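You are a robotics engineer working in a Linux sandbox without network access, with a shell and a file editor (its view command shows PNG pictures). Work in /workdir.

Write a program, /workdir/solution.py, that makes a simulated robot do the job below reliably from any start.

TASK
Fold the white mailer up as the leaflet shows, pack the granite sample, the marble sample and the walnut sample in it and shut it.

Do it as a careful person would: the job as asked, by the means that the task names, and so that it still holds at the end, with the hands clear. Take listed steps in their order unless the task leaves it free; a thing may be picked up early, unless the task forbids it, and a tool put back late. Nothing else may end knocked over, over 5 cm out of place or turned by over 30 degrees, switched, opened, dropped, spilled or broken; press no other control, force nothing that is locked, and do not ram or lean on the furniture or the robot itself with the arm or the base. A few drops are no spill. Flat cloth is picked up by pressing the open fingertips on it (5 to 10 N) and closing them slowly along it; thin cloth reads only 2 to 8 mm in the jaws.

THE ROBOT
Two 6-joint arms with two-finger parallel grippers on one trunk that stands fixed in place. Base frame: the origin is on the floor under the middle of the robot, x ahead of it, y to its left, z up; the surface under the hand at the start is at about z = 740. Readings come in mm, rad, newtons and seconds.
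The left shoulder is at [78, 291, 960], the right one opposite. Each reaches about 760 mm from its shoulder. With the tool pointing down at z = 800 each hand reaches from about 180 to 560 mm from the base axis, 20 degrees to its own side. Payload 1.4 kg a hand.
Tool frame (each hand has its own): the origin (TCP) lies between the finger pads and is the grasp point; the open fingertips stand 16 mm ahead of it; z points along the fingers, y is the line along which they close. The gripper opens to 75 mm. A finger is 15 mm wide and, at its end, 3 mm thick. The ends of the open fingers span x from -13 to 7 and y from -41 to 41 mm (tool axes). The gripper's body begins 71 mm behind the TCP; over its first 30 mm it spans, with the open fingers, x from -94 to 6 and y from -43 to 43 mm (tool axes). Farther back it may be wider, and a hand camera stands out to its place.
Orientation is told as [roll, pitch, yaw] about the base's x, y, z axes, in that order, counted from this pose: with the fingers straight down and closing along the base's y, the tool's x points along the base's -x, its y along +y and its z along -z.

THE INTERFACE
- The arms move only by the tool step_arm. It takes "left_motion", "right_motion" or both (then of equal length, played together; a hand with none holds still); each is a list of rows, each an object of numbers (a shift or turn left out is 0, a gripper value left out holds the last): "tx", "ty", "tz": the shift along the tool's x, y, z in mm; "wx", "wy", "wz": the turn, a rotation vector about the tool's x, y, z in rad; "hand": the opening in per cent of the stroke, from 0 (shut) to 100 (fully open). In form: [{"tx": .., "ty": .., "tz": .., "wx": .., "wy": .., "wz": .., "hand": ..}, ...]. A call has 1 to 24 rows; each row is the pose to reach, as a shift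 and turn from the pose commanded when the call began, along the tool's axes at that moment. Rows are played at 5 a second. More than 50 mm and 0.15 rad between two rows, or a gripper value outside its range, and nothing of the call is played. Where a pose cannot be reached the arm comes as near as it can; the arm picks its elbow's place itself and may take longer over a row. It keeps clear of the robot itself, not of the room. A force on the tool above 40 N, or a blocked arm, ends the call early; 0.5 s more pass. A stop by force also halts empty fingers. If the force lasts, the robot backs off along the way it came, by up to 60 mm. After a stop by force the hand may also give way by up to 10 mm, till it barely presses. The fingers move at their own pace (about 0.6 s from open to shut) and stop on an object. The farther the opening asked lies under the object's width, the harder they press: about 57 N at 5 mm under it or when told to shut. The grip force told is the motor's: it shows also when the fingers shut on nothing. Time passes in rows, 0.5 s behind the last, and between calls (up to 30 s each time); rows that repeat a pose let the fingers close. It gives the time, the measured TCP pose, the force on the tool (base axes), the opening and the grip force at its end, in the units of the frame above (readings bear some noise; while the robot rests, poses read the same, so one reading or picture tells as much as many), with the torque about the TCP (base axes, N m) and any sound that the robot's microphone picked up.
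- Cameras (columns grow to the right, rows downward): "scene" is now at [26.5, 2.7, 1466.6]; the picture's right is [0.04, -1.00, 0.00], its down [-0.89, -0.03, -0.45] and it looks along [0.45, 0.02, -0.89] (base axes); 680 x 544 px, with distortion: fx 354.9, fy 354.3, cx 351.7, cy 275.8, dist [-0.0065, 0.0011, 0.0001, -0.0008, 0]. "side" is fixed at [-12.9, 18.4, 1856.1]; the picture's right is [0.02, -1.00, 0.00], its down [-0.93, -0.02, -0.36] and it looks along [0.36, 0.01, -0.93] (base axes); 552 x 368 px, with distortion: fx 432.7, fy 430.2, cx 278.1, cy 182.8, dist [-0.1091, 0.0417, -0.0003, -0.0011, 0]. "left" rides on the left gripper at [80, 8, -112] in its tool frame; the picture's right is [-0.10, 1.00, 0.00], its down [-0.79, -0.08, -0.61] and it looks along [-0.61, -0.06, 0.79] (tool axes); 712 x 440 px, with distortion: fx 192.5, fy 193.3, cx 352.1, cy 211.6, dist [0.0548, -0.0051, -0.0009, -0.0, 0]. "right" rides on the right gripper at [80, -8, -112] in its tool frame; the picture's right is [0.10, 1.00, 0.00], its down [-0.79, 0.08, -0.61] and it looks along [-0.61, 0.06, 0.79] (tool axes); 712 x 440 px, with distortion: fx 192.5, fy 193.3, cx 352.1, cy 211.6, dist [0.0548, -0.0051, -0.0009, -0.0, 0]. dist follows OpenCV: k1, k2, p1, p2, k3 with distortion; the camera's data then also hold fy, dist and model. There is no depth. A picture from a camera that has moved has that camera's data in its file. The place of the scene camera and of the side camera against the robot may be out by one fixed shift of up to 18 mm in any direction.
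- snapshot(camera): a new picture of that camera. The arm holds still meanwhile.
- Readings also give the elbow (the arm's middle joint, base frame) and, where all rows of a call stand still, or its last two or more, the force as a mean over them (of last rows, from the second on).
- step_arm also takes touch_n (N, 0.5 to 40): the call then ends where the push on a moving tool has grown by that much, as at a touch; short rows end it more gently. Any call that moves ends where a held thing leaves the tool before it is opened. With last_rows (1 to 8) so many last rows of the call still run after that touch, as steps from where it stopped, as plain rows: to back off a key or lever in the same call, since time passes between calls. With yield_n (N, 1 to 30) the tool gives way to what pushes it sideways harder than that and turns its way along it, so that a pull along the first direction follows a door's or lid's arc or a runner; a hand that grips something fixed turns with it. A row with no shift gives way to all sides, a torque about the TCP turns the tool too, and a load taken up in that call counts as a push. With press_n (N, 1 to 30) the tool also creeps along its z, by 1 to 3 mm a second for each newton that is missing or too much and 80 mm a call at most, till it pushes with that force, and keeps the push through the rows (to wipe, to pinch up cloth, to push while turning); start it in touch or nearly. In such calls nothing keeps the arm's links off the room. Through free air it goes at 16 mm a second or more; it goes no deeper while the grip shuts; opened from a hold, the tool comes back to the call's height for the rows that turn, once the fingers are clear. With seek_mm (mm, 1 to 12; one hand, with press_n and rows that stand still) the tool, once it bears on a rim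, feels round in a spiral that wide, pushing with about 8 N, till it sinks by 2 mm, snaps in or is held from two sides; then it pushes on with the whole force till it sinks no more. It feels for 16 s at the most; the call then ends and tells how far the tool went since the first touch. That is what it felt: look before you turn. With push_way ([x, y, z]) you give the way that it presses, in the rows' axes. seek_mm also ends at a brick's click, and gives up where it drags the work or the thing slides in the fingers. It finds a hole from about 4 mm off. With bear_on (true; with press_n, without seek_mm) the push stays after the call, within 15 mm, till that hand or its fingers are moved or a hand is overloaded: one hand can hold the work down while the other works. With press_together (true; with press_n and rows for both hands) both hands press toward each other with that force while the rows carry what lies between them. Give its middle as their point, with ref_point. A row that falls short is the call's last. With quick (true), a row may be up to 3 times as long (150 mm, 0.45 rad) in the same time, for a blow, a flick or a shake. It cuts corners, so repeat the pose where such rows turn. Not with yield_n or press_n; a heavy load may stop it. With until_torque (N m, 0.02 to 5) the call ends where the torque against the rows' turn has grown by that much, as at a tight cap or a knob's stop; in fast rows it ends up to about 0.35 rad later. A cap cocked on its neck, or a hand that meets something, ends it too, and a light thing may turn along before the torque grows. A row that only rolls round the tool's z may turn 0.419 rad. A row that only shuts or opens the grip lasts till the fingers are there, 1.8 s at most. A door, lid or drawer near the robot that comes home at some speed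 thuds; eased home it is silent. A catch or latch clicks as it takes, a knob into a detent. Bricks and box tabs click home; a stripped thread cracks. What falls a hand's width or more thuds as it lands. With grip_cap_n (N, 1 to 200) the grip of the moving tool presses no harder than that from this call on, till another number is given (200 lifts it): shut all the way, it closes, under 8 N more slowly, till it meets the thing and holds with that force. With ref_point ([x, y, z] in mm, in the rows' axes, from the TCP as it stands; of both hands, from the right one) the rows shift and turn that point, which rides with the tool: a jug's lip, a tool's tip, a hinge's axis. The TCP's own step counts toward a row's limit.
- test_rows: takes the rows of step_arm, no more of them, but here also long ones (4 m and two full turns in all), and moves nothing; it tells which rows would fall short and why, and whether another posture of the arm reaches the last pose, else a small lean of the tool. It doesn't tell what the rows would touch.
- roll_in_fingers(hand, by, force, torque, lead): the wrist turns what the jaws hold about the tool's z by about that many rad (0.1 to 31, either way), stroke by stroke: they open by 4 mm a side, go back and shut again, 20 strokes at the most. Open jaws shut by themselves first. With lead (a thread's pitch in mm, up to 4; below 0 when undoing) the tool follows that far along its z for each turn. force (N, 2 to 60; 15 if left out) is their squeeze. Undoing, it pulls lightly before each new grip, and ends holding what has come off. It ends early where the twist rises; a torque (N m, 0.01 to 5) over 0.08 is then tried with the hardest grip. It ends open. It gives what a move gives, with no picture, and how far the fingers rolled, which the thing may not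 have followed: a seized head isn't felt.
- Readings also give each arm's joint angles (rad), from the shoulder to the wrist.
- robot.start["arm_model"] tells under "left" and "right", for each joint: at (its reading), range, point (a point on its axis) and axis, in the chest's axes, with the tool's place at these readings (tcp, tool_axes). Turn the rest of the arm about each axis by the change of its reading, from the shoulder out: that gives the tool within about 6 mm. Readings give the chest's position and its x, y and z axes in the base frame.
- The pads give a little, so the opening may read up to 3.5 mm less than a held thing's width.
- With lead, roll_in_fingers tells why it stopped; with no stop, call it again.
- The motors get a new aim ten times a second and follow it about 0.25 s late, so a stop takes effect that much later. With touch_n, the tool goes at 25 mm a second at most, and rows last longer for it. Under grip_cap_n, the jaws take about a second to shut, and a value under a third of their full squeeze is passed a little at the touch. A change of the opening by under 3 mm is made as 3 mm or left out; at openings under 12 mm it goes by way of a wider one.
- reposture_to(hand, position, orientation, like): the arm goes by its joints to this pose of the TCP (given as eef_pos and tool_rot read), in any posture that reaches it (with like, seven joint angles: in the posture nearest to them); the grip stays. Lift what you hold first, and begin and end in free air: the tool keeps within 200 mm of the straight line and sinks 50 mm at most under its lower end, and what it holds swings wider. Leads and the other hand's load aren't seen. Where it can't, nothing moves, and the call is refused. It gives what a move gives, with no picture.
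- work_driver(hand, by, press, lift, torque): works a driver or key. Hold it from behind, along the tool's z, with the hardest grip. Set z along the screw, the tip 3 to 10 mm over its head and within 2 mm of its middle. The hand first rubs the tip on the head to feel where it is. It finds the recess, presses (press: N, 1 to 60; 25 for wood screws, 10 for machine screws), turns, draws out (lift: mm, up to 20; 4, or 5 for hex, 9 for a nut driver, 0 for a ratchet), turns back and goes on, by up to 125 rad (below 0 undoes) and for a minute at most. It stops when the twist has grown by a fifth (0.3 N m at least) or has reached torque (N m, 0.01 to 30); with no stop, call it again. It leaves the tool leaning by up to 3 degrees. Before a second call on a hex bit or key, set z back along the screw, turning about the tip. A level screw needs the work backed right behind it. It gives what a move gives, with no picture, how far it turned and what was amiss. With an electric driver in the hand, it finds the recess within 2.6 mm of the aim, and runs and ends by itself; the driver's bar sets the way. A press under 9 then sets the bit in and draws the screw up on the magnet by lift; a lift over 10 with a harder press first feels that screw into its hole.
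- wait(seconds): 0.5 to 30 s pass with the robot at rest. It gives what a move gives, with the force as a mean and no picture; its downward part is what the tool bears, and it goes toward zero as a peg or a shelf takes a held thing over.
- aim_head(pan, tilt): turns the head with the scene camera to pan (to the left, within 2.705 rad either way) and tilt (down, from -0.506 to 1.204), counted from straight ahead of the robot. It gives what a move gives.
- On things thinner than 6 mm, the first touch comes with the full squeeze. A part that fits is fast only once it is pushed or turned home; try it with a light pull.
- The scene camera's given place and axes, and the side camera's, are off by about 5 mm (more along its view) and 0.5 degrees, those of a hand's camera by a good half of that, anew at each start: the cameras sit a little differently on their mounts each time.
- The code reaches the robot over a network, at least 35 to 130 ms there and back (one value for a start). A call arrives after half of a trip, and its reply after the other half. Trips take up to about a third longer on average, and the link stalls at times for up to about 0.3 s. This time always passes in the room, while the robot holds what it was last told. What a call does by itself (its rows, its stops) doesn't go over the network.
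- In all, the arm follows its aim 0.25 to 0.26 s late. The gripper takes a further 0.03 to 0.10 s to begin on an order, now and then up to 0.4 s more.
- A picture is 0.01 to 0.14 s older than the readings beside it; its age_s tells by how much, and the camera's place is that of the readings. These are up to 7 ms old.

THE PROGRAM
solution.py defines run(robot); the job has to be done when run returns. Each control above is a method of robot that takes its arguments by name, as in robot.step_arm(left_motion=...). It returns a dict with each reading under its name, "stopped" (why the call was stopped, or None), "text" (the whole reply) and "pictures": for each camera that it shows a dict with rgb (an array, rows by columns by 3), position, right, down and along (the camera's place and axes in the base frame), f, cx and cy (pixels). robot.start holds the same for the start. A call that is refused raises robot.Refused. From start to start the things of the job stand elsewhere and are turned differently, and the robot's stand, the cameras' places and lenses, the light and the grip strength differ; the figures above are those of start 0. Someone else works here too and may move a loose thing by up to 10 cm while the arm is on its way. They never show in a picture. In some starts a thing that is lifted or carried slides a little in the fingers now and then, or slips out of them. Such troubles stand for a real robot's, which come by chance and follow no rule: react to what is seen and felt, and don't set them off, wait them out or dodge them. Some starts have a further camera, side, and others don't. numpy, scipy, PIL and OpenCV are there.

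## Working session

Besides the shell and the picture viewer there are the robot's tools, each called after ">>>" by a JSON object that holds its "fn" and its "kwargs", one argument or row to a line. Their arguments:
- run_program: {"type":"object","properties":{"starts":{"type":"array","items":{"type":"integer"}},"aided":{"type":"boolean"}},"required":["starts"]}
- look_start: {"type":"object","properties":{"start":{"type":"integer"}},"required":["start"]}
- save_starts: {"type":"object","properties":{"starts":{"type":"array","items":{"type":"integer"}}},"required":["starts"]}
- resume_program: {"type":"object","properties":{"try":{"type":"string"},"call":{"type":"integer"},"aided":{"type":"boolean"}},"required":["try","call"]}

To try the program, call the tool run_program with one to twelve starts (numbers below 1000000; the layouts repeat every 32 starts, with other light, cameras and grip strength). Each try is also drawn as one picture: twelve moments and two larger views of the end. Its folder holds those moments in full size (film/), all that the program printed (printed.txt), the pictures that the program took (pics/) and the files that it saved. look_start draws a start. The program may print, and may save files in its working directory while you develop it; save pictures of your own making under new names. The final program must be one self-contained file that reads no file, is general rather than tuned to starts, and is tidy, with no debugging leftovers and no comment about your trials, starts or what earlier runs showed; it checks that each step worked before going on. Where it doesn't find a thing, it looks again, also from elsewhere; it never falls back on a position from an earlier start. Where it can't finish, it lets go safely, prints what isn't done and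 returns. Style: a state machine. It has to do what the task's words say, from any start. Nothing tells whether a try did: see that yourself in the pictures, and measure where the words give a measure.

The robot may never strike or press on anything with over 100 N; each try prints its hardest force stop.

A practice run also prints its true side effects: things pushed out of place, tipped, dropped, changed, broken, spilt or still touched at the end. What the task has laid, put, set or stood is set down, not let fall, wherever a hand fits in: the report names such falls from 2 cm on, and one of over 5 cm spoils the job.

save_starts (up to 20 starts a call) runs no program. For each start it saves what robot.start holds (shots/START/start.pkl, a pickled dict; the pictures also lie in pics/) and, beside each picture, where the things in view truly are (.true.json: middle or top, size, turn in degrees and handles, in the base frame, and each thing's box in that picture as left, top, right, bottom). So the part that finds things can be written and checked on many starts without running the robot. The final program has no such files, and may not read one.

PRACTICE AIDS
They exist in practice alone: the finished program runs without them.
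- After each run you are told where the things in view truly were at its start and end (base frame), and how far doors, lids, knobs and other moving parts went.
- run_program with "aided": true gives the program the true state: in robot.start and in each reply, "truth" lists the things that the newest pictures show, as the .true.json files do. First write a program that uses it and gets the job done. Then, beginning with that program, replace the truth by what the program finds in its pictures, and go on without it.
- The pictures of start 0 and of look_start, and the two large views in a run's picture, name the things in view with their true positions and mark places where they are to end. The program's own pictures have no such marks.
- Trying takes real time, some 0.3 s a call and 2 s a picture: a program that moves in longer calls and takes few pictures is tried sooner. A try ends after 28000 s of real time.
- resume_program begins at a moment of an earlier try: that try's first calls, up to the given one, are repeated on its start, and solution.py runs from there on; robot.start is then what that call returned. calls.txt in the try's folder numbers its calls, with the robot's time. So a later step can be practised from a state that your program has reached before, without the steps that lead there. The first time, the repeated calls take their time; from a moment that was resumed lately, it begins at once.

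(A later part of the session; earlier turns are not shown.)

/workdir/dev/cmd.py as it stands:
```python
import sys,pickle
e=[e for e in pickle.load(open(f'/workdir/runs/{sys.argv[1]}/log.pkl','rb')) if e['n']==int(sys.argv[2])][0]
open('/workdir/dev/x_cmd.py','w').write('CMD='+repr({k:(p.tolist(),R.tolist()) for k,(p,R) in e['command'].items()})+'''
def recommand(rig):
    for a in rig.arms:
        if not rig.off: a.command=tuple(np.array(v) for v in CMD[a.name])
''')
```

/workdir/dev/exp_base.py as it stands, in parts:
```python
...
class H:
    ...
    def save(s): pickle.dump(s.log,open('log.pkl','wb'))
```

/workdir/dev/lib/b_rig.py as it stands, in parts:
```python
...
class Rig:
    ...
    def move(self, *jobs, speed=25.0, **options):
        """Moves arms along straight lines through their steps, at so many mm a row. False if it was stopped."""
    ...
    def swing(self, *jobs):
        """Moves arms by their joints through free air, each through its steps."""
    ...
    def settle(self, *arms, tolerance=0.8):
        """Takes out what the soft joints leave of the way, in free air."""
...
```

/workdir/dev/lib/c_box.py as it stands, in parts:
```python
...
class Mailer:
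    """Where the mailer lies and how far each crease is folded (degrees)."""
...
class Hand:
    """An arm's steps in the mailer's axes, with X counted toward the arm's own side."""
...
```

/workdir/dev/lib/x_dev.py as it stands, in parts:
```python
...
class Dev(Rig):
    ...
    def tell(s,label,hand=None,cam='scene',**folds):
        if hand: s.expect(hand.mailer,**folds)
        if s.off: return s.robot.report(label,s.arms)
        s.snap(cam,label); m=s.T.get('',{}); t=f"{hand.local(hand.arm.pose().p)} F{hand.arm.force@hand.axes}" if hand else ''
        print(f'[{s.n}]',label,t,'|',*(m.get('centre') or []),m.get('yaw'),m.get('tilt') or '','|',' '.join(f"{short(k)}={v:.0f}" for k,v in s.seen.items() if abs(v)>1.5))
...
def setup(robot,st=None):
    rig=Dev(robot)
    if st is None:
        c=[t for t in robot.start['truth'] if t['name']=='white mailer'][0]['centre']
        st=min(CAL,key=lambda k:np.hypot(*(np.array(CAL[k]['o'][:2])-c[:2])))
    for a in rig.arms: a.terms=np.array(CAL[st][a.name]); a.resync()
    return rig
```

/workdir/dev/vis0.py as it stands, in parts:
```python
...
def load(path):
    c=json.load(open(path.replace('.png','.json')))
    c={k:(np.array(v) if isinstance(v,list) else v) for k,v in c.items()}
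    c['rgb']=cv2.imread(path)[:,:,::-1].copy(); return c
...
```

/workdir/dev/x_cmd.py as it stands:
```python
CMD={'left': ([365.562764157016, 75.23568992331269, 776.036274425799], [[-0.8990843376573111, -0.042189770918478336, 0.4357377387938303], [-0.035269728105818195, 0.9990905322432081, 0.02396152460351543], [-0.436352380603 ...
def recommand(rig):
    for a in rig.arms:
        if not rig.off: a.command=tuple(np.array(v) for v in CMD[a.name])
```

```bash
cd /workdir/dev; cat lib/x_dev.py g0.py g1.py g2.py g3.py f9.py mk.sh
```

```text
import pickle, time
np.set_printoptions(precision=1,suppress=True,linewidth=170)
NAMES={'front wall':'front','back wall':'back','lid':'lid','tuck flap':'tuck'}
for e in('left ','right '): NAMES.update({e+'front ear':e+'front ear',e+'back ear':e+'back ear',e+'outer wall':e+'outer',e+'wall top':e+'top',e+'inner wall':e+'inner',e+'lid wing':e+'wing'})
def short(n): return ''.join(w[0] for w in n.split()) if ' ' in n else n
def say(*a):
    if not OFF: print(*a)
OFF=False
class Dev(Rig):
    def __init__(s,robot):
        s.log=[]; s.n=0; s.folds={}; s.off=getattr(robot,'offline',None) is True; super().__init__(robot); globals()['OFF']=s.off
    def take(s,r):
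        super().take(r)
        if r is not s.robot.start:
            s.n+=1
            extra=[l for l in r['text'].split('\n') if l.strip() and (':' not in l or not l.startswith(('left_','right_','left joints','right joints','clock','chest','head','stops so')))]
            if extra: print('   [%d]'%s.n,str(extra)[:230])
    def snap(s,cam,label=''):
        r=s.robot.snapshot(camera=cam); s.n+=1; c=dict(r['pictures'][cam]); d=dict(c); d['png']=cv2.imencode('.png',d.pop('rgb')[:,:,::-1])[1]
        s.truth=r.get('truth') or []; s.T={t['name'][13:]:t for t in s.truth if t['name'].startswith('white mailer')}
        s.seen={NAMES[k]:t['now'] for k,t in s.T.items() if k in NAMES}; s.folds.update(s.seen)
        s.log.append(dict(cam=cam,pic=d,n=s.n,label=label,truth=s.truth,folds=dict(s.folds),read={k:v for k,v in s.reply.items() if k not in('pictures','truth')},terms={a.name:a.terms for a in s.arms},command={a.name:a.command for a in s.arms}))
        return c
    def save(s):
        if not s.off: pickle.dump(s.log,open('log.pkl','wb'))
    def expect(s,box,**folds):
        box.folds.update({k.replace('_',' '):v for k,v in folds.items()})
        if s.off: s.robot.box=box
    def tell(s,label,hand=None,cam='scene',**folds):
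        if hand: s.expect(hand.mailer,**folds)
        if s.off: return s.robot.report(label,s.arms)
        s.snap(cam,label); m=s.T.get('',{}); t=f"{hand.local(hand.arm.pose().p)} F{hand.arm.force@hand.axes}" if hand else ''
        print(f'[{s.n}]',label,t,'|',*(m.get('centre') or []),m.get('yaw'),m.get('tilt') or '','|',' '.join(f"{short(k)}={v:.0f}" for k,v in s.seen.items() if abs(v)>1.5))
    def truebox(s,cam='scene'):
        if s.off: return s.robot.box
        s.snap(cam,'box'); T=s.T; m=T['']; yaw=m['yaw']; ref={'front wall':(0,-61.5),'back wall':(0,61.5),'left outer wall':(-108.3,0),'right outer wall':(108.3,0)}
        A=np.array([(0,0)]+[ref[k] for k in ref if k in T]); P=np.array([m['centre'][:2]]+[T[k]['pivot'][:2] for k in ref if k in T])
        if len(A)>3:
            a=A-A.mean(0);b=P-P.mean(0); yaw=yaw+wrap(math.degrees(math.atan2((a[:,0]*b[:,1]-a[:,1]*b[:,0]).sum(),(a*b).sum()))-yaw)/2
        o=P.mean(0)-turn(EZ,yaw)[:2,:2]@A.mean(0); print(f'[{s.n}] box',o,round(yaw,1),' '.join(f"{short(k)}={v:.0f}" for k,v in s.folds.items() if abs(v)>1.5))
        return Mailer(*o,yaw,s.folds)
def setup(robot,st=None):
    rig=Dev(robot)
    if st is None:
        c=[t for t in robot.start['truth'] if t['name']=='white mailer'][0]['centre']
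        st=min(CAL,key=lambda k:np.hypot(*(np.array(CAL[k]['o'][:2])-c[:2])))
    for a in rig.arms: a.terms=np.array(CAL[st][a.name]); a.resync()
    return rig
def rest(rig,*arms):
    rig.swing(*[(a,Step(vec(300,300*a.side,900),tool_axes((0,0,-1),(-1,0,0)))) for a in arms or rig.arms])
def drag(rig,box,goal,spots,press=7):
    def step(arm,t,Z,N=0,drive=0):
        m=lambda t:Mailer(*(box.origin+(goal.origin-box.origin)*t)[:2],box.yaw+wrap(goal.yaw-box.yaw)*t).at(*spots[arm],Z)
        return arm.leaned(Step(m(t),tool_axes((0,-.35*arm.side,-1),(-1,.3*arm.side,0)),0,-N*EZ+drive*unit(m(t+.01)-m(t))))
    rig.swing(*[(a,step(a,0,50)) for a in spots]); rig.move(*[(a,step(a,0,8)) for a in spots],speed=15); rig.settle(*spots)
    rig.move(*[(a,[step(a,0,2),step(a,0,2,press)]) for a in spots],speed=4); print('press',[a.force for a in spots])
    n=max(4,int(max(np.linalg.norm(step(a,1,0).p-step(a,0,0).p) for a in spots)/8))
    rig.move(*[(a,[step(a,i/n,2,press,.55*press) for i in range(n+1)]) for a in spots],speed=50); print('lag',[(a.aim.p-a.pose().p,a.force) for a in spots])
    rig.move(*[(a,[step(a,1,2,press),step(a,1,4),step(a,1,50)]) for a in spots],speed=15)
def pin(rig,H,X,Y,pointing,camera,N=16):
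    rig.move((H.arm,H((X,Y,9),pointing,camera)),speed=18); rig.settle(H.arm,tolerance=1.5)
    rig.move((H.arm,[H((X,Y,3),pointing,camera),H((X,Y,2.5),pointing,camera,push=(0,0,-N))]),speed=4); print('pin',H.local(H.arm.pose().p),H.arm.force@H.axes)
def unpin(rig,H,dx=0,dy=0,dz=70):
    a=H.arm.aim._replace(push=np.zeros(3)); rig.move((H.arm,[a,a._replace(p=a.p+6*EZ),a._replace(p=a.p+H.axes@(dx,dy,dz))]),speed=15)
def rest(rig,*arms):
    rig.swing(*[(a,Step(vec(300,300*a.side,900),tool_axes((0,0,-1),(-1,0,0)))) for a in arms or rig.arms])
def pin(rig,H,X,Y,pointing,camera,N=20):
    low=3+max(abs(tool_axes(pointing,camera)[2,0])*6,abs(tool_axes(pointing,camera)[2,1])*2)
    rig.swing((H.arm,H((X,Y,90),pointing,camera)))
    rig.move((H.arm,H((X,Y,low+6),pointing,camera)),speed=18); rig.settle(H.arm,tolerance=1.5)
    rig.move((H.arm,[H((X,Y,low-2),pointing,camera),H((X,Y,low-2),pointing,camera,push=(0,0,-N))]),speed=4); say('pin',H.local(H.arm.pose().p),H.arm.force@H.axes)
def unpin(rig,H,dx=0,dy=0,dz=75):
    a=H.arm.aim._replace(push=np.zeros(3)); rig.move((H.arm,[a,a._replace(p=a.p+8*EZ),a._replace(p=a.p+H.axes@(dx,dy,dz))]),speed=15)

def brace(rig,W,force):
    H=rig.other(W.arm); return H,H.aim._replace(push=H.aim.push*EZ+W.axes@force)
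def swinger(W,hinge,out,P,camera,G=0):
    hinge=vec(*hinge,0); out=vec(*out,0); y=tool_axes(P,camera)[:,1]; off=-y*np.sign(y@out)*G/2
    def S(r,a,z=0,along=0,up=0,side=0):
        d,n=out*cosd(a)+EZ*sind(a),EZ*cosd(a)-out*sind(a)
        return W(hinge+d*r-n*side+z*EZ+off,P,camera,G,n*up-d*along)
    def where():
        p=W.local(W.arm.pose().p)-off-hinge; return vec(math.hypot(p@out,p[2]),math.degrees(math.atan2(p[2],p@out)),p[2])
    return S,where
def engage(rig,W,S,where,r,F,out,low=0):
    A=W.arm
    rig.swing((A,S(r+6,0,60))); rig.move((A,S(r+6,0,8+low)),speed=15); rig.settle(A)
    rig.move((A,[S(r+6,0,low),S(r+6,0,low,0,-7)]),speed=3); z=low if rig.off else where()[2]; s=f'engage z={z:.1f}'
    rig.move((A,[S(r+6,0,z,F/2,-4-F*.6),S(r-4,0,z,F,-4-F*.9)]),brace(rig,W,vec(*out,0)*F*.55),speed=3); s+=f' {where()} F{A.force@W.axes}'
    rig.move((A,[S(r-4,0,z,F,-F*k) for k in(.9,.6,.3,0)]),speed=3); say(s,f' {where()} F{A.force@W.axes}')
    return z
def scoop(rig,W,hinge,out,r,camera,F,T,top,curl=0):
    A=W.arm; S,where=swinger(W,hinge,out,-vec(*out,0)*.19-EZ,camera,28); z=engage(rig,W,S,where,r,F,out)
    rig.move((A,[S(r-4-curl*(a/top)**2.5,a,z,F,T*min(1,a/18)) for a in np.linspace(0,top,7)]),speed=3); rig.tell(str(where()),W,A.name)
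    rig.wait(2.5)
    rig.move((A,[S(r-2,top*.6,0,F*.6,T/2),S(r+3,top*.5),S(r+15,top*.5),S(r+15,top*.5,50)]),brace(rig,W,vec(0,0,0)),speed=10)
def aside(rig,W): rig.swing((W.arm,W((235,-50,130),(-.3,.15,-1),(1,-.7,0))))
def flatten(rig,W,S,where,goal):
    N,a=7,goal-3
    for _ in range(6):
        rig.move((W.arm,S(a,N)),speed=6); now=where()[1]; say('flatten',a,N,where())
        if now>goal-1.2 or rig.off: break
        N=min(N+.6*(goal-now),20); a=min(a+.55*(goal-now),goal+10)
    rig.wait(7)
def front_wall(rig,box):
    W,H=Hand(rig.right,box),Hand(rig.left,box); A=W.arm; t=lambda l,c='scene',**k:rig.tell(l,W,c,**k)
    pin(rig,H,-15,18,(-.6,-.2,-1),(1,0,0),24)
    scoop(rig,W,(32,-61.5),(0,-1),63.2,(1,0,0),13,4,23); t('raised',front=7)
    unpin(rig,H,20,0,75); pin(rig,H,22,18,(-.55,0,-1),(0,-1,0),22)
    S,where=swinger(W,(80,-61.5),(0,-1),(-.3,.25,-1),(1,0,0),28); z=engage(rig,W,S,where,62,7,(0,-1),2)
    rig.move((A,[S(59,a,z,7,5*min(1,a/15)) for a in(0,5,10,15,22,30)]),speed=4)
    rig.move((A,[S(58,45,2,5,5),S(56,60,2,2,4.5),S(53,75,2,0,4,2),S(50,90,2,0,4,2)]),speed=6)
    rig.move((A,[S(50,a,2,0,4,2) for a in(105,120,135,145)]),brace(rig,W,vec(0,-1,0)),speed=6)
    flatten(rig,W,lambda a,N:S(50,a,2,0,N,2),where,154); t('peak',front=154)
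    rig.move((A,[S(50,a,2,0,0,2) for a in(145,120,100,84)]+[S(70,84),S(100,84)]),speed=12); t('free',front=90)
    aside(rig,W); unpin(rig,H,20,0,90)
def back_wall(rig,box):
    W,H=Hand(rig.right,box),Hand(rig.left,box); A=W.arm; t=lambda l,c='scene',**k:rig.tell(l,W,c,**k)
    pin(rig,H,45,185,(-.3,.3,-1),(1,-.7,0),20)
    scoop(rig,W,(97,195),(1,0),55,(0,-1,0),8,3,40); t('raised',right_wing=14)
    def spat(X,z,push=(0,0,0),G=40,p=26): return W(vec(X,198,z)+vec(-sind(p),0,cosd(p))*G/2,(-cosd(p),.05,-sind(p)),(0,-1,0),G,push)
    rig.swing((A,spat(175,50))); rig.move((A,spat(165,9)),speed=12); rig.settle(A)
    rig.move((A,[spat(162,3,(0,0,-1.5)),spat(140,3,(-1,0,-1.5))]),speed=5)
    rig.move((A,[spat(97+43*cosd(a),3+43*sind(a),(-2.5*sind(a),0,2.5*cosd(a))) for a in(10,25,40,55,62)]),speed=6); t('bent',right_wing=60); rig.wait(3)
    def hold(d,s,G,a=0,N=0):
        Q=turn(EX,a); c=vec(0,61.5,1.5); out=vec(cosd(s),0,sind(s)); tw=a*.36
        P=-out*cosd(tw)-EY*sind(tw)+.05*EY
        return W(Q@(vec(97,198,1.5)+out*d-c)+c,Q@P,Q@(out*sind(tw)-EY*cosd(tw)),G,Q@EZ*N)
    rig.move((A,[hold(44,50,34),hold(44,32,24)]),speed=8); t('rest',right_wing=30)
    rig.move((A,[hold(24,32,16)]),speed=6)
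    unpin(rig,H,0,0,90); pin(rig,H,10,-12,(-.5,.05,-1),(1,0,0),20)
    rig.move((A,[hold(24,32,0)]*3),grip_cap_n=6); t('pinch %.1f'%A.gap,right_wing=32)
    rig.move((A,[hold(24,32-a/6,0,a,min(3,a/5)) for a in(7,15,30)]),speed=6)
    rig.move((A,[hold(24,32-a/6,0,a,2) for a in(45,60,75,88)]),speed=9); t('90 %.1f'%A.gap,back=85,lid=7,right_wing=17)
    rig.wait(2); rig.move((A,[hold(24,17,0,a) for a in(75,60,50)]+[hold(24,17,30,50)]*2+[hold(85,17,30,50)]),speed=14,grip_cap_n=200); t('rest',back=48,lid=1,right_wing=17)
    def arc(X,r,a,N=2.5,side=3,P=(-1,.15,-.62)): return W((X,61.5+r*cosd(a)+side*sind(a),1.5+r*sind(a)-side*cosd(a)),P,(0,-1,0),0,(0,-N*sind(a),N*cosd(a)))
    unpin(rig,H,60,0,90); pin(rig,H,166,-25,(-.7,0,-1),(0,-1,0),24)
    rig.swing((A,arc(190,160,26,0,8))); rig.move((A,arc(80,160,26,0,8)))
    rig.move((A,[arc(80,162,a,1.6*min(1,(a-40)/50),8) for a in(42,60,75,90,105,120)]),speed=10)
    P=(-.6,0,-1)
    rig.move((A,[arc(78,130,130,1.8,8,(-.8,.05,-.8)),arc(75,85,132,2.8,7,P),arc(72,50,135,4,7,P),arc(72,50,145,4,6,P)]),speed=8); t('slid',back=135,lid=3)
    def where(): p=W.local(A.pose().p)-(0,61.5,1.5); return vec(math.hypot(p[1],p[2]),math.degrees(math.atan2(p[2],p[1])+math.asin(6/math.hypot(p[1],p[2]))),p[2])
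    flatten(rig,W,lambda a,N:arc(72,50,a,N,6,P),where,154); t('peak',back=154,lid=-3)
    rig.move((A,[arc(72,50,a,0,7,P) for a in(145,132)]+[arc(75,85,130,0,8,P),arc(78,130,128,0,8,(-.8,.05,-.8))]+[arc(80,162,a,0,8) for a in(120,100,85,75)]+[arc(200,150,75,0,8)]),speed=14); t('free',back=90,lid=1)
    aside(rig,W); unpin(rig,H,40,0,100)
def ear(rig,W,which,peak=154):
    A=W.arm; sy=-1 if which=='front' else 1; name=W.end+which+' ear'; t=lambda l,c='scene',**k:rig.tell(l,W,c,**k)
    def axes(yaw): return vec(-cosd(yaw),sind(yaw),-1.1),vec(-sind(yaw),-cosd(yaw),0)
    def S(e,gap=0,N=0,d=44,r=15,up=0,wall=88):
        u=vec(0,sy*cosd(wall),sind(wall)); n=vec(0,-sy*sind(wall),cosd(wall))
        along,normal=EX*cosd(e)+n*sind(e),n*cosd(e)-EX*sind(e)
        P,C=axes(np.interp(e,[0,60,150],[-15,5,28] if sy<0 else [-5,8,38]))
        R=tool_axes(P,C); half=1.5+6*abs(R[:,0]@normal)+2*abs(R[:,1]@normal)
        return W(vec(105,sy*61.5,1.5)+u*r+along*d-normal*(half+gap)+up*EZ,P,C,0,normal*N)
    def B(X,Y,Z=16): return W((X,sy*Y,Z),*axes(-25 if sy<0 else -10))
    def fork(e,G,gap=0,N=0,Z=14):
        along,normal=vec(cosd(e),sind(e),0),vec(-sind(e),cosd(e),0)
        c=min(e,.5*e); R=tool_axes(-.35*along+(.16+(e-c)/150)*normal-EZ,(cosd(c),sind(c),0)); y=R[:,1]*np.sign(R[:,1]@normal)
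        return W(vec(105,-61.5,Z)+along*46-normal*(1.5+gap+6*sind(e-c))+y*G/2,R[:,2],R[:,0],G,normal*N)
    if sy<0:
        rig.swing((A,fork(-22,64,31,Z=85))); rig.move((A,fork(-22,64,31)),speed=15); t('behind')
        rig.move((A,[fork(-18,40,10),fork(-8,30,0,1.5)]+[fork(e,30,0,2.5) for e in(10,25,40,55)]),speed=8); t('55',**{name:55}); rig.wait(1)
        rig.move((A,[fork(40,30,6),fork(28,36,16),fork(28,36,16,Z=80)]),speed=14); t('28',**{name:28})
        rig.swing((A,S(0,18,d=80,up=50))); rig.move((A,[S(0,18,d=72),S(0,16,d=46)]),speed=15); t('behind')
        rig.move((A,[S(e,0,2) for e in(15,30,45,60)]),speed=8)
    else:
        rig.swing((A,B(165,122,85))); rig.move((A,B(126,122)),speed=15); t('behind')
        rig.move((A,[B(136,104),B(146,84)]+[S(e,0,2.5*min(1,(e+20)/30)) for e in(0,15,30,45,60)]),speed=8)
    rig.move((A,[S(e,0,2) for e in(75,90,105,120,132,143,peak)]),speed=8); t('peak',**{name:152}); rig.wait(5)
    rig.move((A,[S(e) for e in(140,125,105,88)]+[S(75,10),S(70,45,up=40)]),speed=14); t('free',**{name:90})
def ears(rig,box,arm,last=False):
    W,H=Hand(arm,box),Hand(rig.other(arm),box)
    pin(rig,H,30,-8,(-.3,.05,-1),(1,0,0),20)
    ear(rig,W,'front'); ear(rig,W,'back')
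    if last: upright(rig,W)
    aside(rig,W); unpin(rig,H,40,0,110); aside(rig,H)
def upright(rig,W):
    A=W.arm; P,C=(-.7,.2,-1),(.3,-1,0); t=lambda l,c='scene',**k:rig.tell(l,W,c,**k)
    rig.swing((A,W((95,-105,100),P,C))); rig.move((A,[W((85,-105,42),P,C),W((85,-64,42),P,C,0,(0,2.5,0))]),speed=10); t('front',front=92)
    rig.move((A,[W((85,-100,42),P,C),W((190,-100,110),P,C)]),speed=15)
    P,C=(-1,.15,-.62),(0,-1,0)
    rig.swing((A,W((220,40,150),P,C))); rig.move((A,[W((200,150,150),P,C),W((80,150,150),P,C)])); rig.move((A,W((80,62,150),P,C)),speed=12); t('back',back=92,front=90)
    rig.move((A,[W((80,120,150),P,C),W((200,120,150),P,C)]),speed=15); t('up',back=90)
def go(rig,*a,**k):
    if not rig.move(*a,**k): rig.tell('STOP'); raise SystemExit
def clamp(rig,H):
    S=lambda z,G,N=0:H((110,19,z),(0,.75,-1),(0,-1,0),G,(0,0,-N)); A=H.arm
    rig.swing((A,S(100,50))); rig.move((A,S(22,50)),speed=15); rig.settle(A,tolerance=1.5)
    rig.move((A,[S(22,12),S(22,0),S(22,0),S(22,0)]),grip_cap_n=8)
    S=lambda z,G,N=0:H((106,19,z),(0,.75,-1),(0,-1,0),G,(0,0,-N))
    rig.move((A,[S(18,0,5),S(8,0,10),S(6,0,12)]),speed=3); rig.move((A,[S(6,0,12)]*2),grip_cap_n=20); rig.tell('clamp %.1f'%A.gap,H,A.name,front=91,back=91)
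def side(rig,box,arm,first=True):
    W,H=Hand(arm,box),Hand(rig.other(arm),box); A=arm; e=W.end
    def t(l,c=arm.name,o=0,top=0,i=0): rig.tell(l,W,c,**{e+'outer':o,e+'top':top,e+'inner':i})
    pin(rig,H,55,-15,(-.33,.15,-1),(1,0,0),22)
    scoop(rig,W,(108.3,-10),(1,0),133,(0,-1,0),5,1.2,38,15); t('raised',top=18)
    Y=-12
    def S(x,z,p,G=0,push=(0,0,0)):
        n=vec(-sind(p),0,cosd(p)); return W(vec(x,Y,z)-n*G/2,(-cosd(p),.5*sind(p)**2,-sind(p)),(0,-1,0),G,push)
    def arc(a,p=35,G=0,r=108,N=1.5): return S(108.3+r*cosd(a)+2*sind(a),1.5+r*sind(a)-2*cosd(a),p,G,(-N*sind(a),0,N*cosd(a)))
    rig.swing((A,S(265,60,35))); go(rig,(A,[S(255,6,35),S(226,6,35)]),speed=10)
    go(rig,(A,[arc(10),arc(20),arc(35),arc(50,38,20),arc(65,48,50),arc(80,60,75),arc(95,72,75),arc(108,84,75)]),speed=9)
    if first:
        go(rig,(A,[arc(95,72,75,N=0),arc(80,60,75,N=0),arc(54,48,75,N=0)]),speed=14); unpin(rig,H,0,0,100); clamp(rig,H)
        go(rig,(A,[arc(65,48,75),arc(80,60,75),arc(95,72,75),arc(108,84,75)]),speed=9)
    t('90',o=88,top=35)
    def over(f,p,G,N=3,c=47):
        top=min(f-10,88); x,z=108.3-6.7*sind(top),64.5+6.7*cosd(top)
        return S(x-c*sind(f)+3*cosd(f),z+c*cosd(f)+3*sind(f),p,G,(-N*cosd(f),0,-N*sind(f)))
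    go(rig,(A,[over(55,88,75),over(70,90,75),over(85,90,75)]),speed=6); t('f85',o=90,top=64,i=21)
    go(rig,(A,[over(100,90,75),over(115,90,72,2.5)]),speed=6); t('f115',o=90,top=72,i=43)
    go(rig,(A,[over(125,90,56,2),over(140,90,42,1),over(155,90,31,0)]),speed=5); t('f155',o=90,top=90,i=65)
    c=S(100.5,18,90,10); go(rig,(A,[c,c]),speed=5,grip_cap_n=30); t('pinch',o=90,top=90,i=90)
    c=c._replace(grip=0); go(rig,(A,[c,c,c]),speed=5); say(A.gap); t('pinch2',o=90,top=90,i=90)
    go(rig,(A,[c._replace(push=-15*EZ)]*2),speed=5); t('press',o=90,top=90,i=90)
    rig.move((A,[c,c._replace(grip=25),c._replace(grip=25)]),grip_cap_n=200); t('open',o=90,top=90,i=90)
    rig.move((A,S(92,110,90,25))); t('free',o=90,top=90,i=90)
def run(robot):
    rig=setup(robot,0); recommand(rig)
    try:
        box=Mailer(383.3,-21.7,-90); W=Hand(rig.left,box); A=W.arm
        def t(l): rig.tell(l+' gap %.1f'%A.gap,W,A.name)
        def C(z,G,N=0,g=None): return W((109.8-G/2,-12,z),(0,.5,-1),(0,-1,0),G if g is None else g,(0,0,-N))
        rig.move((A,[C(22,34),C(12,36),C(10,36)]),speed=4); rig.settle(A); t('low')
        rig.move((A,[C(10.5,28),C(11,20),C(12,14),C(12,9,0,5),C(12,9,0,5)]),speed=4,grip_cap_n=30); t('pinch')
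        rig.move((A,[C(12,9,0,14)]*3),speed=4); t('ease')
        rig.move((A,[C(12,9,0,0)]*3),speed=4); t('pinch')
        rig.move((A,[C(12,9,0,14),C(12,24),C(12,24)]),speed=4); t('open')
    finally: rig.save()
#!/bin/bash
cd /workdir/dev; cat lib/[a-w]_*.py lib/x_dev.py lib/x_cal.py "$@" > ../solution.py; python3 -m py_compile ../solution.py
```

>>> {"fn": "resume_program", "kwargs": {
  "try": "047_start0",
  "call": 228,
  "aided": true
}}

```text
start 0: the program ran to its end; ended at 464 s after 13 calls; force stops 0; side effects: sample box is still touched; sample box left side is still touched; picture: runs/048_start0/film.png
truly, at the start (base frame, mm): white mailer middle [340.0, -38.0, 741.0], turned -83.0 degrees; granite sample middle [283.0, 331.0, 749.0], turned -8.0 degrees; white mailer inside top [344.0, -37.0, 743.0], turned -83.0 degrees; marble sample middle [475.0, 270.0, 749.0], turned -80.0 degrees; walnut sample middle [514.0, -388.0, 749.0], turned 160.0 degrees; white mailer right front ear middle [266.0, -180.0, 741.0], turned to -0.0 degrees (shut 90.0, open 0.0); white mailer right outer wall middle [358.0, -176.0, 741.0], turned to 0.0 degrees (shut 90.0, open 0.0); white mailer right wall top middle [362.0, -211.0, 741.0], turned to 0.0 degrees (shut 90.0, open 0.0); white mailer front wall middle [248.0, -49.0, 741.0], turned to 0.0 degrees (shut 90.0, open 0.0); white mailer left inner wall middle [313.0, 170.0, 741.0], turned to 0.0 degrees (shut 90.0, open 0.0); white mailer right inner wall middle [366.0, -245.0, 741.0], turned to 0.0 degrees (shut 90.0, open 0.0); white mailer left wall top middle [318.0, 136.0, 741.0], turned to 0.0 degrees (shut 90.0, open 0.0); white mailer left outer wall middle [322.0,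 101.0, 741.0], turned to 0.0 degrees (shut 90.0, open 0.0); white mailer right back ear middle [448.0, -157.0, 741.0], turned to 0.0 degrees (shut 90.0, open 0.0); white mailer left front ear middle [232.0, 82.0, 741.0], turned to -0.0 degrees (shut 90.0, open 0.0); white mailer back wall middle [432.0, -26.0, 741.0], turned to -0.0 degrees (shut 90.0, open 0.0)
truly, at the end (base frame, mm): white mailer middle [383.0, -22.0, 741.0], turned -90.0 degrees; granite sample middle [283.0, 331.0, 749.0], turned -8.0 degrees; white mailer inside top [387.0, -22.0, 743.0], turned -90.0 degrees; marble sample middle [475.0, 270.0, 749.0], turned -80.0 degrees; walnut sample middle [514.0, -388.0, 749.0], turned 160.0 degrees; white mailer left front ear middle [350.0, 84.0, 771.0], turned to 89.6 degrees (shut 90.0, open 0.0); white mailer left inner wall middle [384.0, 80.0, 775.0], turned to 101.1 degrees (shut 90.0, open 0.0); white mailer left outer wall middle [384.0, 87.0, 773.0], turned to 89.7 degrees (shut 90.0, open 0.0); white mailer right front ear middle [349.0, -124.0, 771.0], turned to 94.2 degrees (shut 90.0, open 0.0); white mailer left wall top middle [384.0, 83.0, 805.0], turned to 78.1 degrees (shut 90.0, open 0.0); white mailer left back ear middle [418.0, 83.0, 772.0], turned to 89.6 degrees (shut 90.0, open 0.0); white mailer right back ear middle [418.0, -127.0, 772.0], turned to 89.0 degrees (shut 90.0, open 0.0); white mailer front wall middle [322.0, -22.0, 773.0], turned to 91.2 degrees (shut 90.0, open 0.0); white mailer right outer wall middle [383.0, -162.0, 742.0], turned to 0.0 degrees (shut 90.0, open 0.0); white mailer back wall middle [446.0, -22.0, 773.0], turned to 88.3 degrees (shut 90.0, open 0.0); white mailer right wall top middle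 [383.0, -197.0, 742.0], turned to 0.0 degrees (shut 90.0, open 0.0)
truly, parts that move: white mailer right front ear turns from 90 (shut) to 0 (open) degrees: -0 at the start, -0 to 94.2 on the way, 94.2 at the end; white mailer right outer wall turns from 90 (shut) to 0 (open) degrees: 0 at the start, 0 to 0 on the way, 0 at the end; white mailer right wall top turns from 90 (shut) to 0 (open) degrees: 0 at the start, 0 to 0 on the way, 0 at the end; white mailer front wall turns from 90 (shut) to 0 (open) degrees: 0 at the start, 0 to 92.2 on the way, 91.2 at the end; white mailer left inner wall turns from 90 (shut) to 0 (open) degrees: 0 at the start, -1.2 to 110.1 on the way, 101.1 at the end; white mailer right inner wall turns from 90 (shut) to 0 (open) degrees: 0 at the start, 0 to 0 on the way, -0 at the end; white mailer left wall top turns from 90 (shut) to 0 (open) degrees: 0 at the start, 0 to 98.9 on the way, 78.1 at the end; white mailer left outer wall turns from 90 (shut) to 0 (open) degrees: 0 at the start, 0 to 90.4 on the way, 89.7 at the end
[5] low gap 35.2 [ 92.2 -11.    9.5] F[0.4 2.5 2.7] | 383.0 -22.0 741.0 -90.0  | lfe=91 li=56 lo=90 lt=99 rfe=94 lbe=90 rbe=89 front=91 back=88
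[7] pinch gap 8.6 [105.3 -10.6  11.1] F[-1.2  1.4 -4. ] | 383.0 -22.0 741.0 -90.0  | lfe=90 lo=90 li=110 lt=70 rfe=94 lbe=90 rbe=89 front=91 back=88
[9] ease gap 13.6 [105.9 -16.7   9.1] F[ 0.4  1.1 -0.1] | 383.0 -22.0 741.0 -90.0  | lfe=90 lo=90 li=109 rfe=94 lt=69 lbe=90 rbe=89 front=91 back=88
[11] pinch gap 8.6 [105.6 -16.4   9.3] F[ 1.5 -2.2 -0.3] | 383.0 -22.0 741.0 -90.0  | lfe=90 lo=90 li=106 rfe=94 lt=74 lbe=90 rbe=89 front=91 back=88
[13] open gap 23.6 [ 98.6 -17.6   9.8] F[ 1.6 -1.4  0.4] | 383.0 -22.0 741.0 -90.0  | lfe=90 li=101 lo=90 rfe=94 lt=78 lbe=90 rbe=89 front=91 back=88
```

```bash
cd /workdir; cat runs/048_start0/printed.txt | head -30; cat runs/048_start0/calls.txt | tail -16 | cut -c1-300; python3 - <<'E'
import pickle
L=pickle.load(open('runs/048_start0/log.pkl','rb'))
for l in L: print(l['n'],l['label'],l['read']['text'][:100].replace('\n',' | '), [k for k in l['read'] if 'sound' in k or 'hear' in k])
print(L[1]['read']['text'])
E
cat dev/show.py
```

```text
[5] low gap 35.2 [ 92.2 -11.    9.5] F[0.4 2.5 2.7] | 383.0 -22.0 741.0 -90.0  | lfe=91 li=56 lo=90 lt=99 rfe=94 lbe=90 rbe=89 front=91 back=88
[7] pinch gap 8.6 [105.3 -10.6  11.1] F[-1.2  1.4 -4. ] | 383.0 -22.0 741.0 -90.0  | lfe=90 lo=90 li=110 lt=70 rfe=94 lbe=90 rbe=89 front=91 back=88
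[9] ease gap 13.6 [105.9 -16.7   9.1] F[ 0.4  1.1 -0.1] | 383.0 -22.0 741.0 -90.0  | lfe=90 lo=90 li=109 rfe=94 lt=69 lbe=90 rbe=89 front=91 back=88
[11] pinch gap 8.6 [105.6 -16.4   9.3] F[ 1.5 -2.2 -0.3] | 383.0 -22.0 741.0 -90.0  | lfe=90 lo=90 li=106 rfe=94 lt=74 lbe=90 rbe=89 front=91 back=88
[13] open gap 23.6 [ 98.6 -17.6   9.8] F[ 1.6 -1.4  0.4] | 383.0 -22.0 741.0 -90.0  | lfe=90 li=101 lo=90 rfe=94 lt=78 lbe=90 rbe=89 front=91 back=88
226 450.8 s snapshot
227 453.1 s step_arm
228 453.2 s snapshot
229 455.0 s step_arm
230 455.8 s step_arm
231 456.5 s step_arm
232 457.3 s step_arm
233 457.3 s snapshot
234 459.4 s step_arm
235 459.4 s snapshot
236 460.6 s step_arm
237 460.7 s snapshot
238 462.1 s step_arm
239 462.2 s snapshot
240 463.6 s step_arm
241 463.6 s snapshot
5 low gap 35.2 clock: 457.3 | left_eef_pos: [366.1, 72.7, 762.0] | left_tool_rot: [0.016, -0.483, 0.037] | left_contact_f []
7 pinch gap 8.6 clock: 459.4 | left_eef_pos: [366.4, 85.7, 763.3] | left_tool_rot: [0.01, -0.485, 0.044] | left_contact_fo []
9 ease gap 13.6 clock: 460.6 | left_eef_pos: [360.6, 86.4, 761.6] | left_tool_rot: [0.016, -0.459, 0.033] | left_contact_f []
11 pinch gap 8.6 clock: 462.1 | left_eef_pos: [360.9, 86.1, 761.8] | left_tool_rot: [0.014, -0.459, 0.035] | left_contact_f []
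13 open gap 23.6 clock: 463.6 | left_eef_pos: [359.8, 79.2, 762.4] | left_tool_rot: [0.014, -0.459, 0.03] | left_contact_fo []
clock: 459.4
left_eef_pos: [366.4, 85.7, 763.3]
left_tool_rot: [0.01, -0.485, 0.044]
left_contact_force: [1.4, -1.2, -4.0]
left_ft_torque: [-0.02, -0.38, 0.11]
left_finger_gap: 8.6
left_finger_force: 35.9
left_joint angles: [0.682, 0.522, 0.0, 2.136, 0.115, 1.894, 0.668]
left_elbow: [178.1, 203.9, 1189.0]
right_eef_pos: [363.8, -88.0, 752.6]
right_tool_rot: [-0.099, -0.29, 1.653]
right_contact_force: [-2.7, -0.9, 25.9]
right_ft_torque: [0.03, -0.21, 0.01]
right_finger_gap: 0.0
right_finger_force: 43.7
right_joint angles: [0.621, 0.581, 0.0, 2.054, 0.269, 1.377, -0.995]
right_elbow: [194.0, -204.0, 1181.0]
left joints allow a turn about the tool's z of: [2.793, -1.396]
chest position: [-0.1, 0.1, 959.9]
chest axes: [[1.0, 0.0, 0.0003], [0.0, 1.0, -0.0001], [-0.0003, 0.0001, 1.0]]
head pan, tilt: [0.038, 1.103]
import sys,pickle,cv2,numpy as np
# show.py run cam|all [n list] [crop x0,y0,x1,y1] [scale] [cols]
run=sys.argv[1]; log=pickle.load(open(f'/workdir/runs/{run}/log.pkl','rb'))
sel=sys.argv[2].split(','); crop=[int(v) for v in sys.argv[3].split(',')] if len(sys.argv)>3 and sys.argv[3]!='-' else None
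sc=float(sys.argv[4]) if len(sys.argv)>4 else 1; cols=int(sys.argv[5]) if len(sys.argv)>5 else 3
ims=[]
for e in log:
    if e['cam'] in sel or str(e['n']) in sel:
        im=cv2.imdecode(e['pic']['png'],1)
        if crop: im=im[crop[1]:crop[3],crop[0]:crop[2]]
        im=cv2.resize(im,None,fx=sc,fy=sc,interpolation=cv2.INTER_CUBIC if sc>1 else cv2.INTER_AREA)
        cv2.putText(im,f"{e['n']} {e['cam']} {e.get('label','')}",(3,14),0,0.5,(0,0,255),1); ims.append(im)
h=max(i.shape[0] for i in ims); w=max(i.shape[1] for i in ims)
ims=[cv2.copyMakeBorder(i,0,h-i.shape[0],0,w-i.shape[1],0) for i in ims]; cols=min(cols,len(ims))
while len(ims)%cols: ims.append(ims[0]*0)
cv2.imwrite('/workdir/view/a.png',np.vstack([np.hstack(ims[i:i+cols]) for i in range(0,len(ims),cols)]))
```

View /workdir/runs/048_start0/film.png

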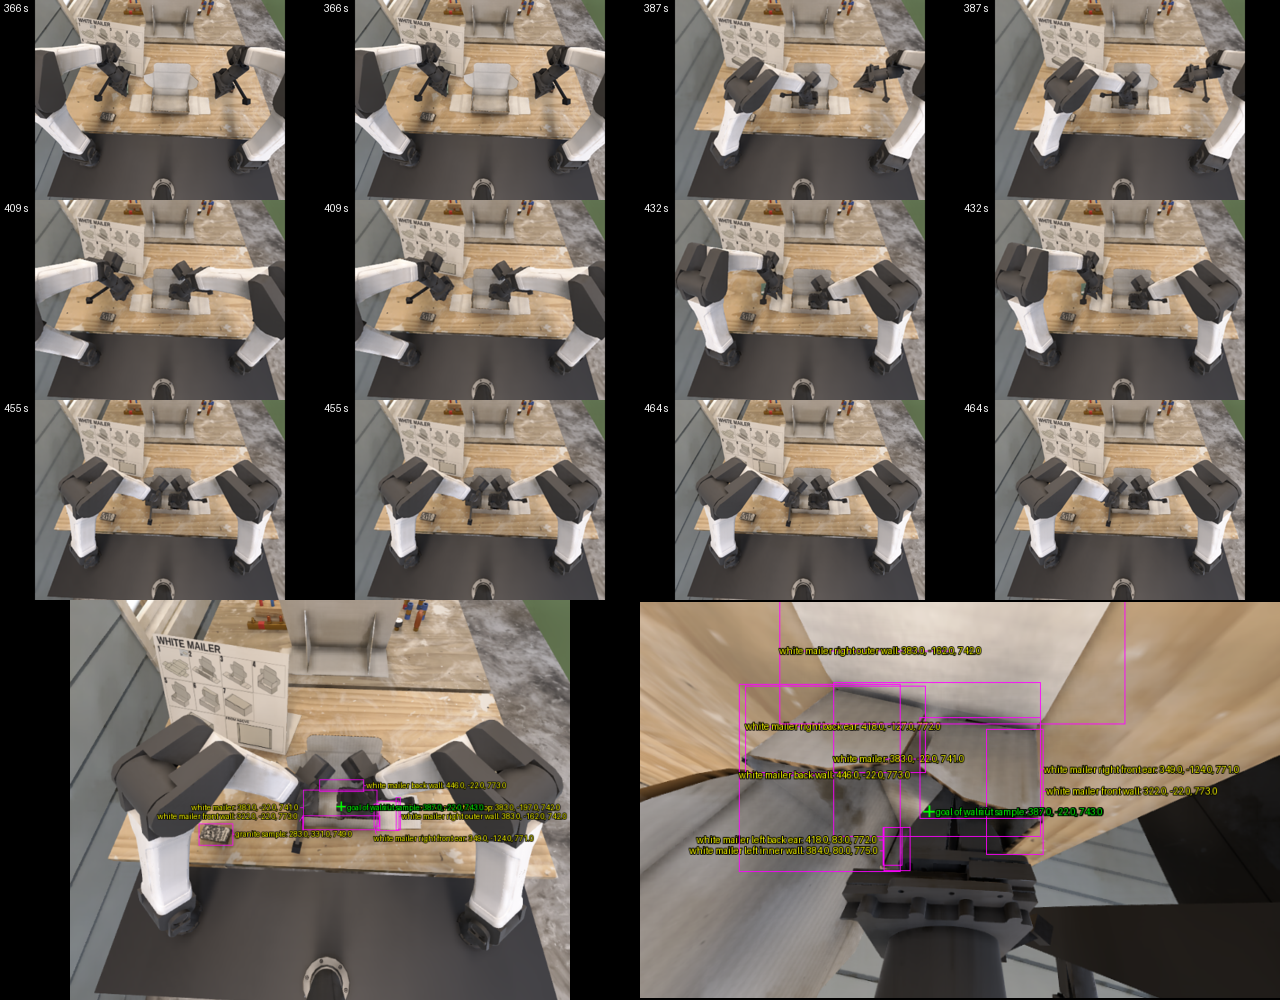

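```bash
cd /workdir; python3 dev/show.py 048_start0 5,7,11,13 180,40,560,300 1.7 2; cat dev/vis0.py; ls runs/005* | head; ls runs | tail -50 | tr '\n' ' '
```

```text
import numpy as np, cv2, json
def load(path):
    c=json.load(open(path.replace('.png','.json')))
    c={k:(np.array(v) if isinstance(v,list) else v) for k,v in c.items()}
    c['rgb']=cv2.imread(path)[:,:,::-1].copy(); return c
def project(c,P):
    d=np.asarray(P,float)-c['position']
    z=d@c['along']; z=np.where(z<1,1,z); x=d@c['right']/z; y=d@c['down']/z
    k1,k2,p1,p2,k3=c.get('dist',np.zeros(5)); r2=np.minimum(x*x+y*y,6); g=1+k1*r2+k2*r2*r2+k3*r2**3
    u=x*g+2*p1*x*y+p2*(r2+2*x*x); v=y*g+p1*(r2+2*y*y)+2*p2*x*y
    return np.stack([c['f']*u+c['cx'],c.get('fy',c['f'])*v+c['cy']],-1)
def rect(c,o,ex,ey,xr,yr,s):
    xs=np.arange(xr[0],xr[1],1/s); ys=np.arange(yr[1],yr[0],-1/s)
    X,Y=np.meshgrid(xs,ys); P=np.array(o)+X[...,None]*ex+Y[...,None]*ey
    uv=project(c,P).astype(np.float32)
    return cv2.remap(c['rgb'],uv[...,0],uv[...,1],cv2.INTER_CUBIC)
runs/005_start0:
calls.txt
film.png
log.pkl
printed.txt
solution.py

runs/005_start12:
calls.txt
film.png
004_start0 005_start0 005_start12 005_start14 006_start0 007_start0 008_start0 009_start0 010_start0 011_start0 011_start12 011_start14 012_start0 012_start12 013_start0 014_start0 015_start0 016_start0 017_start0 018_start0 019_start0 020_start0 021_start0 022_start0 023_start0 024_start0 025_start0 026_start0 027_start0 028_start0 029_start0 030_start0 031_start0 032_start0 033_start0 034_start0 035_start0 036_start0 037_start0 038_start0 039_start0 040_start0 041_start0 042_start0 043_start0 044_start0 045_start0 046_start0 047_start0 048_start0 
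```

View /workdir/view/a.png

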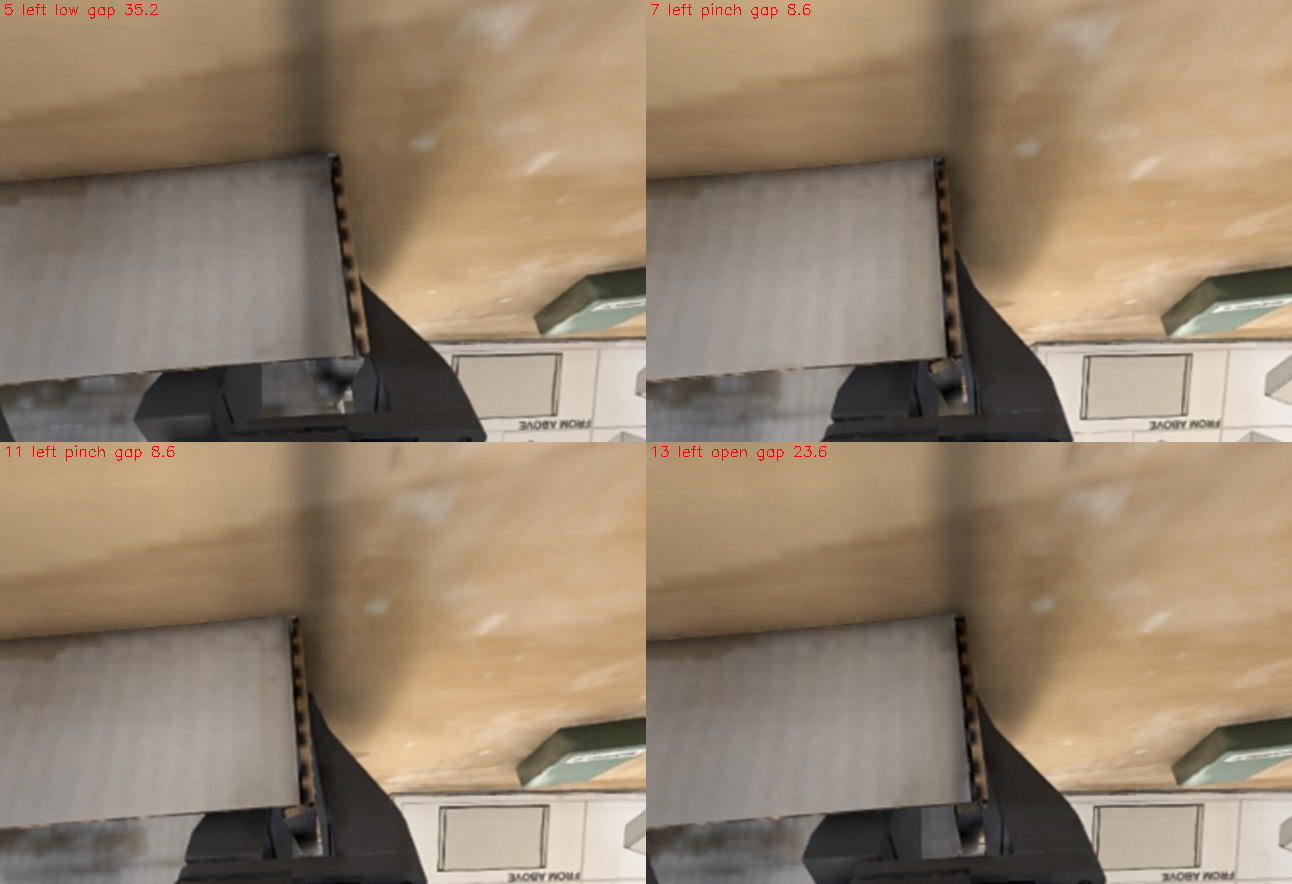

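```bash
cd /workdir/dev; python3 cmd.py 048_start0 13; cat x_cmd.py | cut -c1-200; cat > f9.py <<'E'
def run(robot):
    rig=setup(robot,0); recommand(rig)
    try:
        box=Mailer(383.3,-21.7,-90); W=Hand(rig.left,box); A=W.arm
        def t(l,c='scene'): rig.tell(l+' gap %.1f'%A.gap,W,c)
        def C(z,G,N=0,X=105): return W((X,-5,z),(0,.2,-1),(0,-1,0),G,(0,0,-N))
        rig.move((A,[C(30,36),C(90,36)]),speed=10); t('free'); t('free',A.name)
        rig.move((A,[C(90,0),C(74,0)]),speed=10); rig.settle(A)
        for N in (3,8,15,25):
            rig.move((A,[C(66,0,N)]*2),speed=3); t('press %d'%N,A.name)
        rig.move((A,[C(66,0),C(100,0)]),speed=8); t('off',A.name)
        rig.swing((A,W((190,0,120),(-.3,.15,-1),(1,-.7,0)))); t('aside')
    finally: rig.save()
E
./mk.sh x_cmd.py g1.py g2.py g3.py f9.py
```

```text
CMD={'left': ([360.2292645367795, 77.125788503524, 762.0413267819233], [[-0.8990033372340027, -0.04215714325180501, 0.43590798904696965], [-0.03522564656612797, 0.9990917648801395, 0.02397496971189932
def recommand(rig):
    for a in rig.arms:
        if not rig.off: a.command=tuple(np.array(v) for v in CMD[a.name])
```

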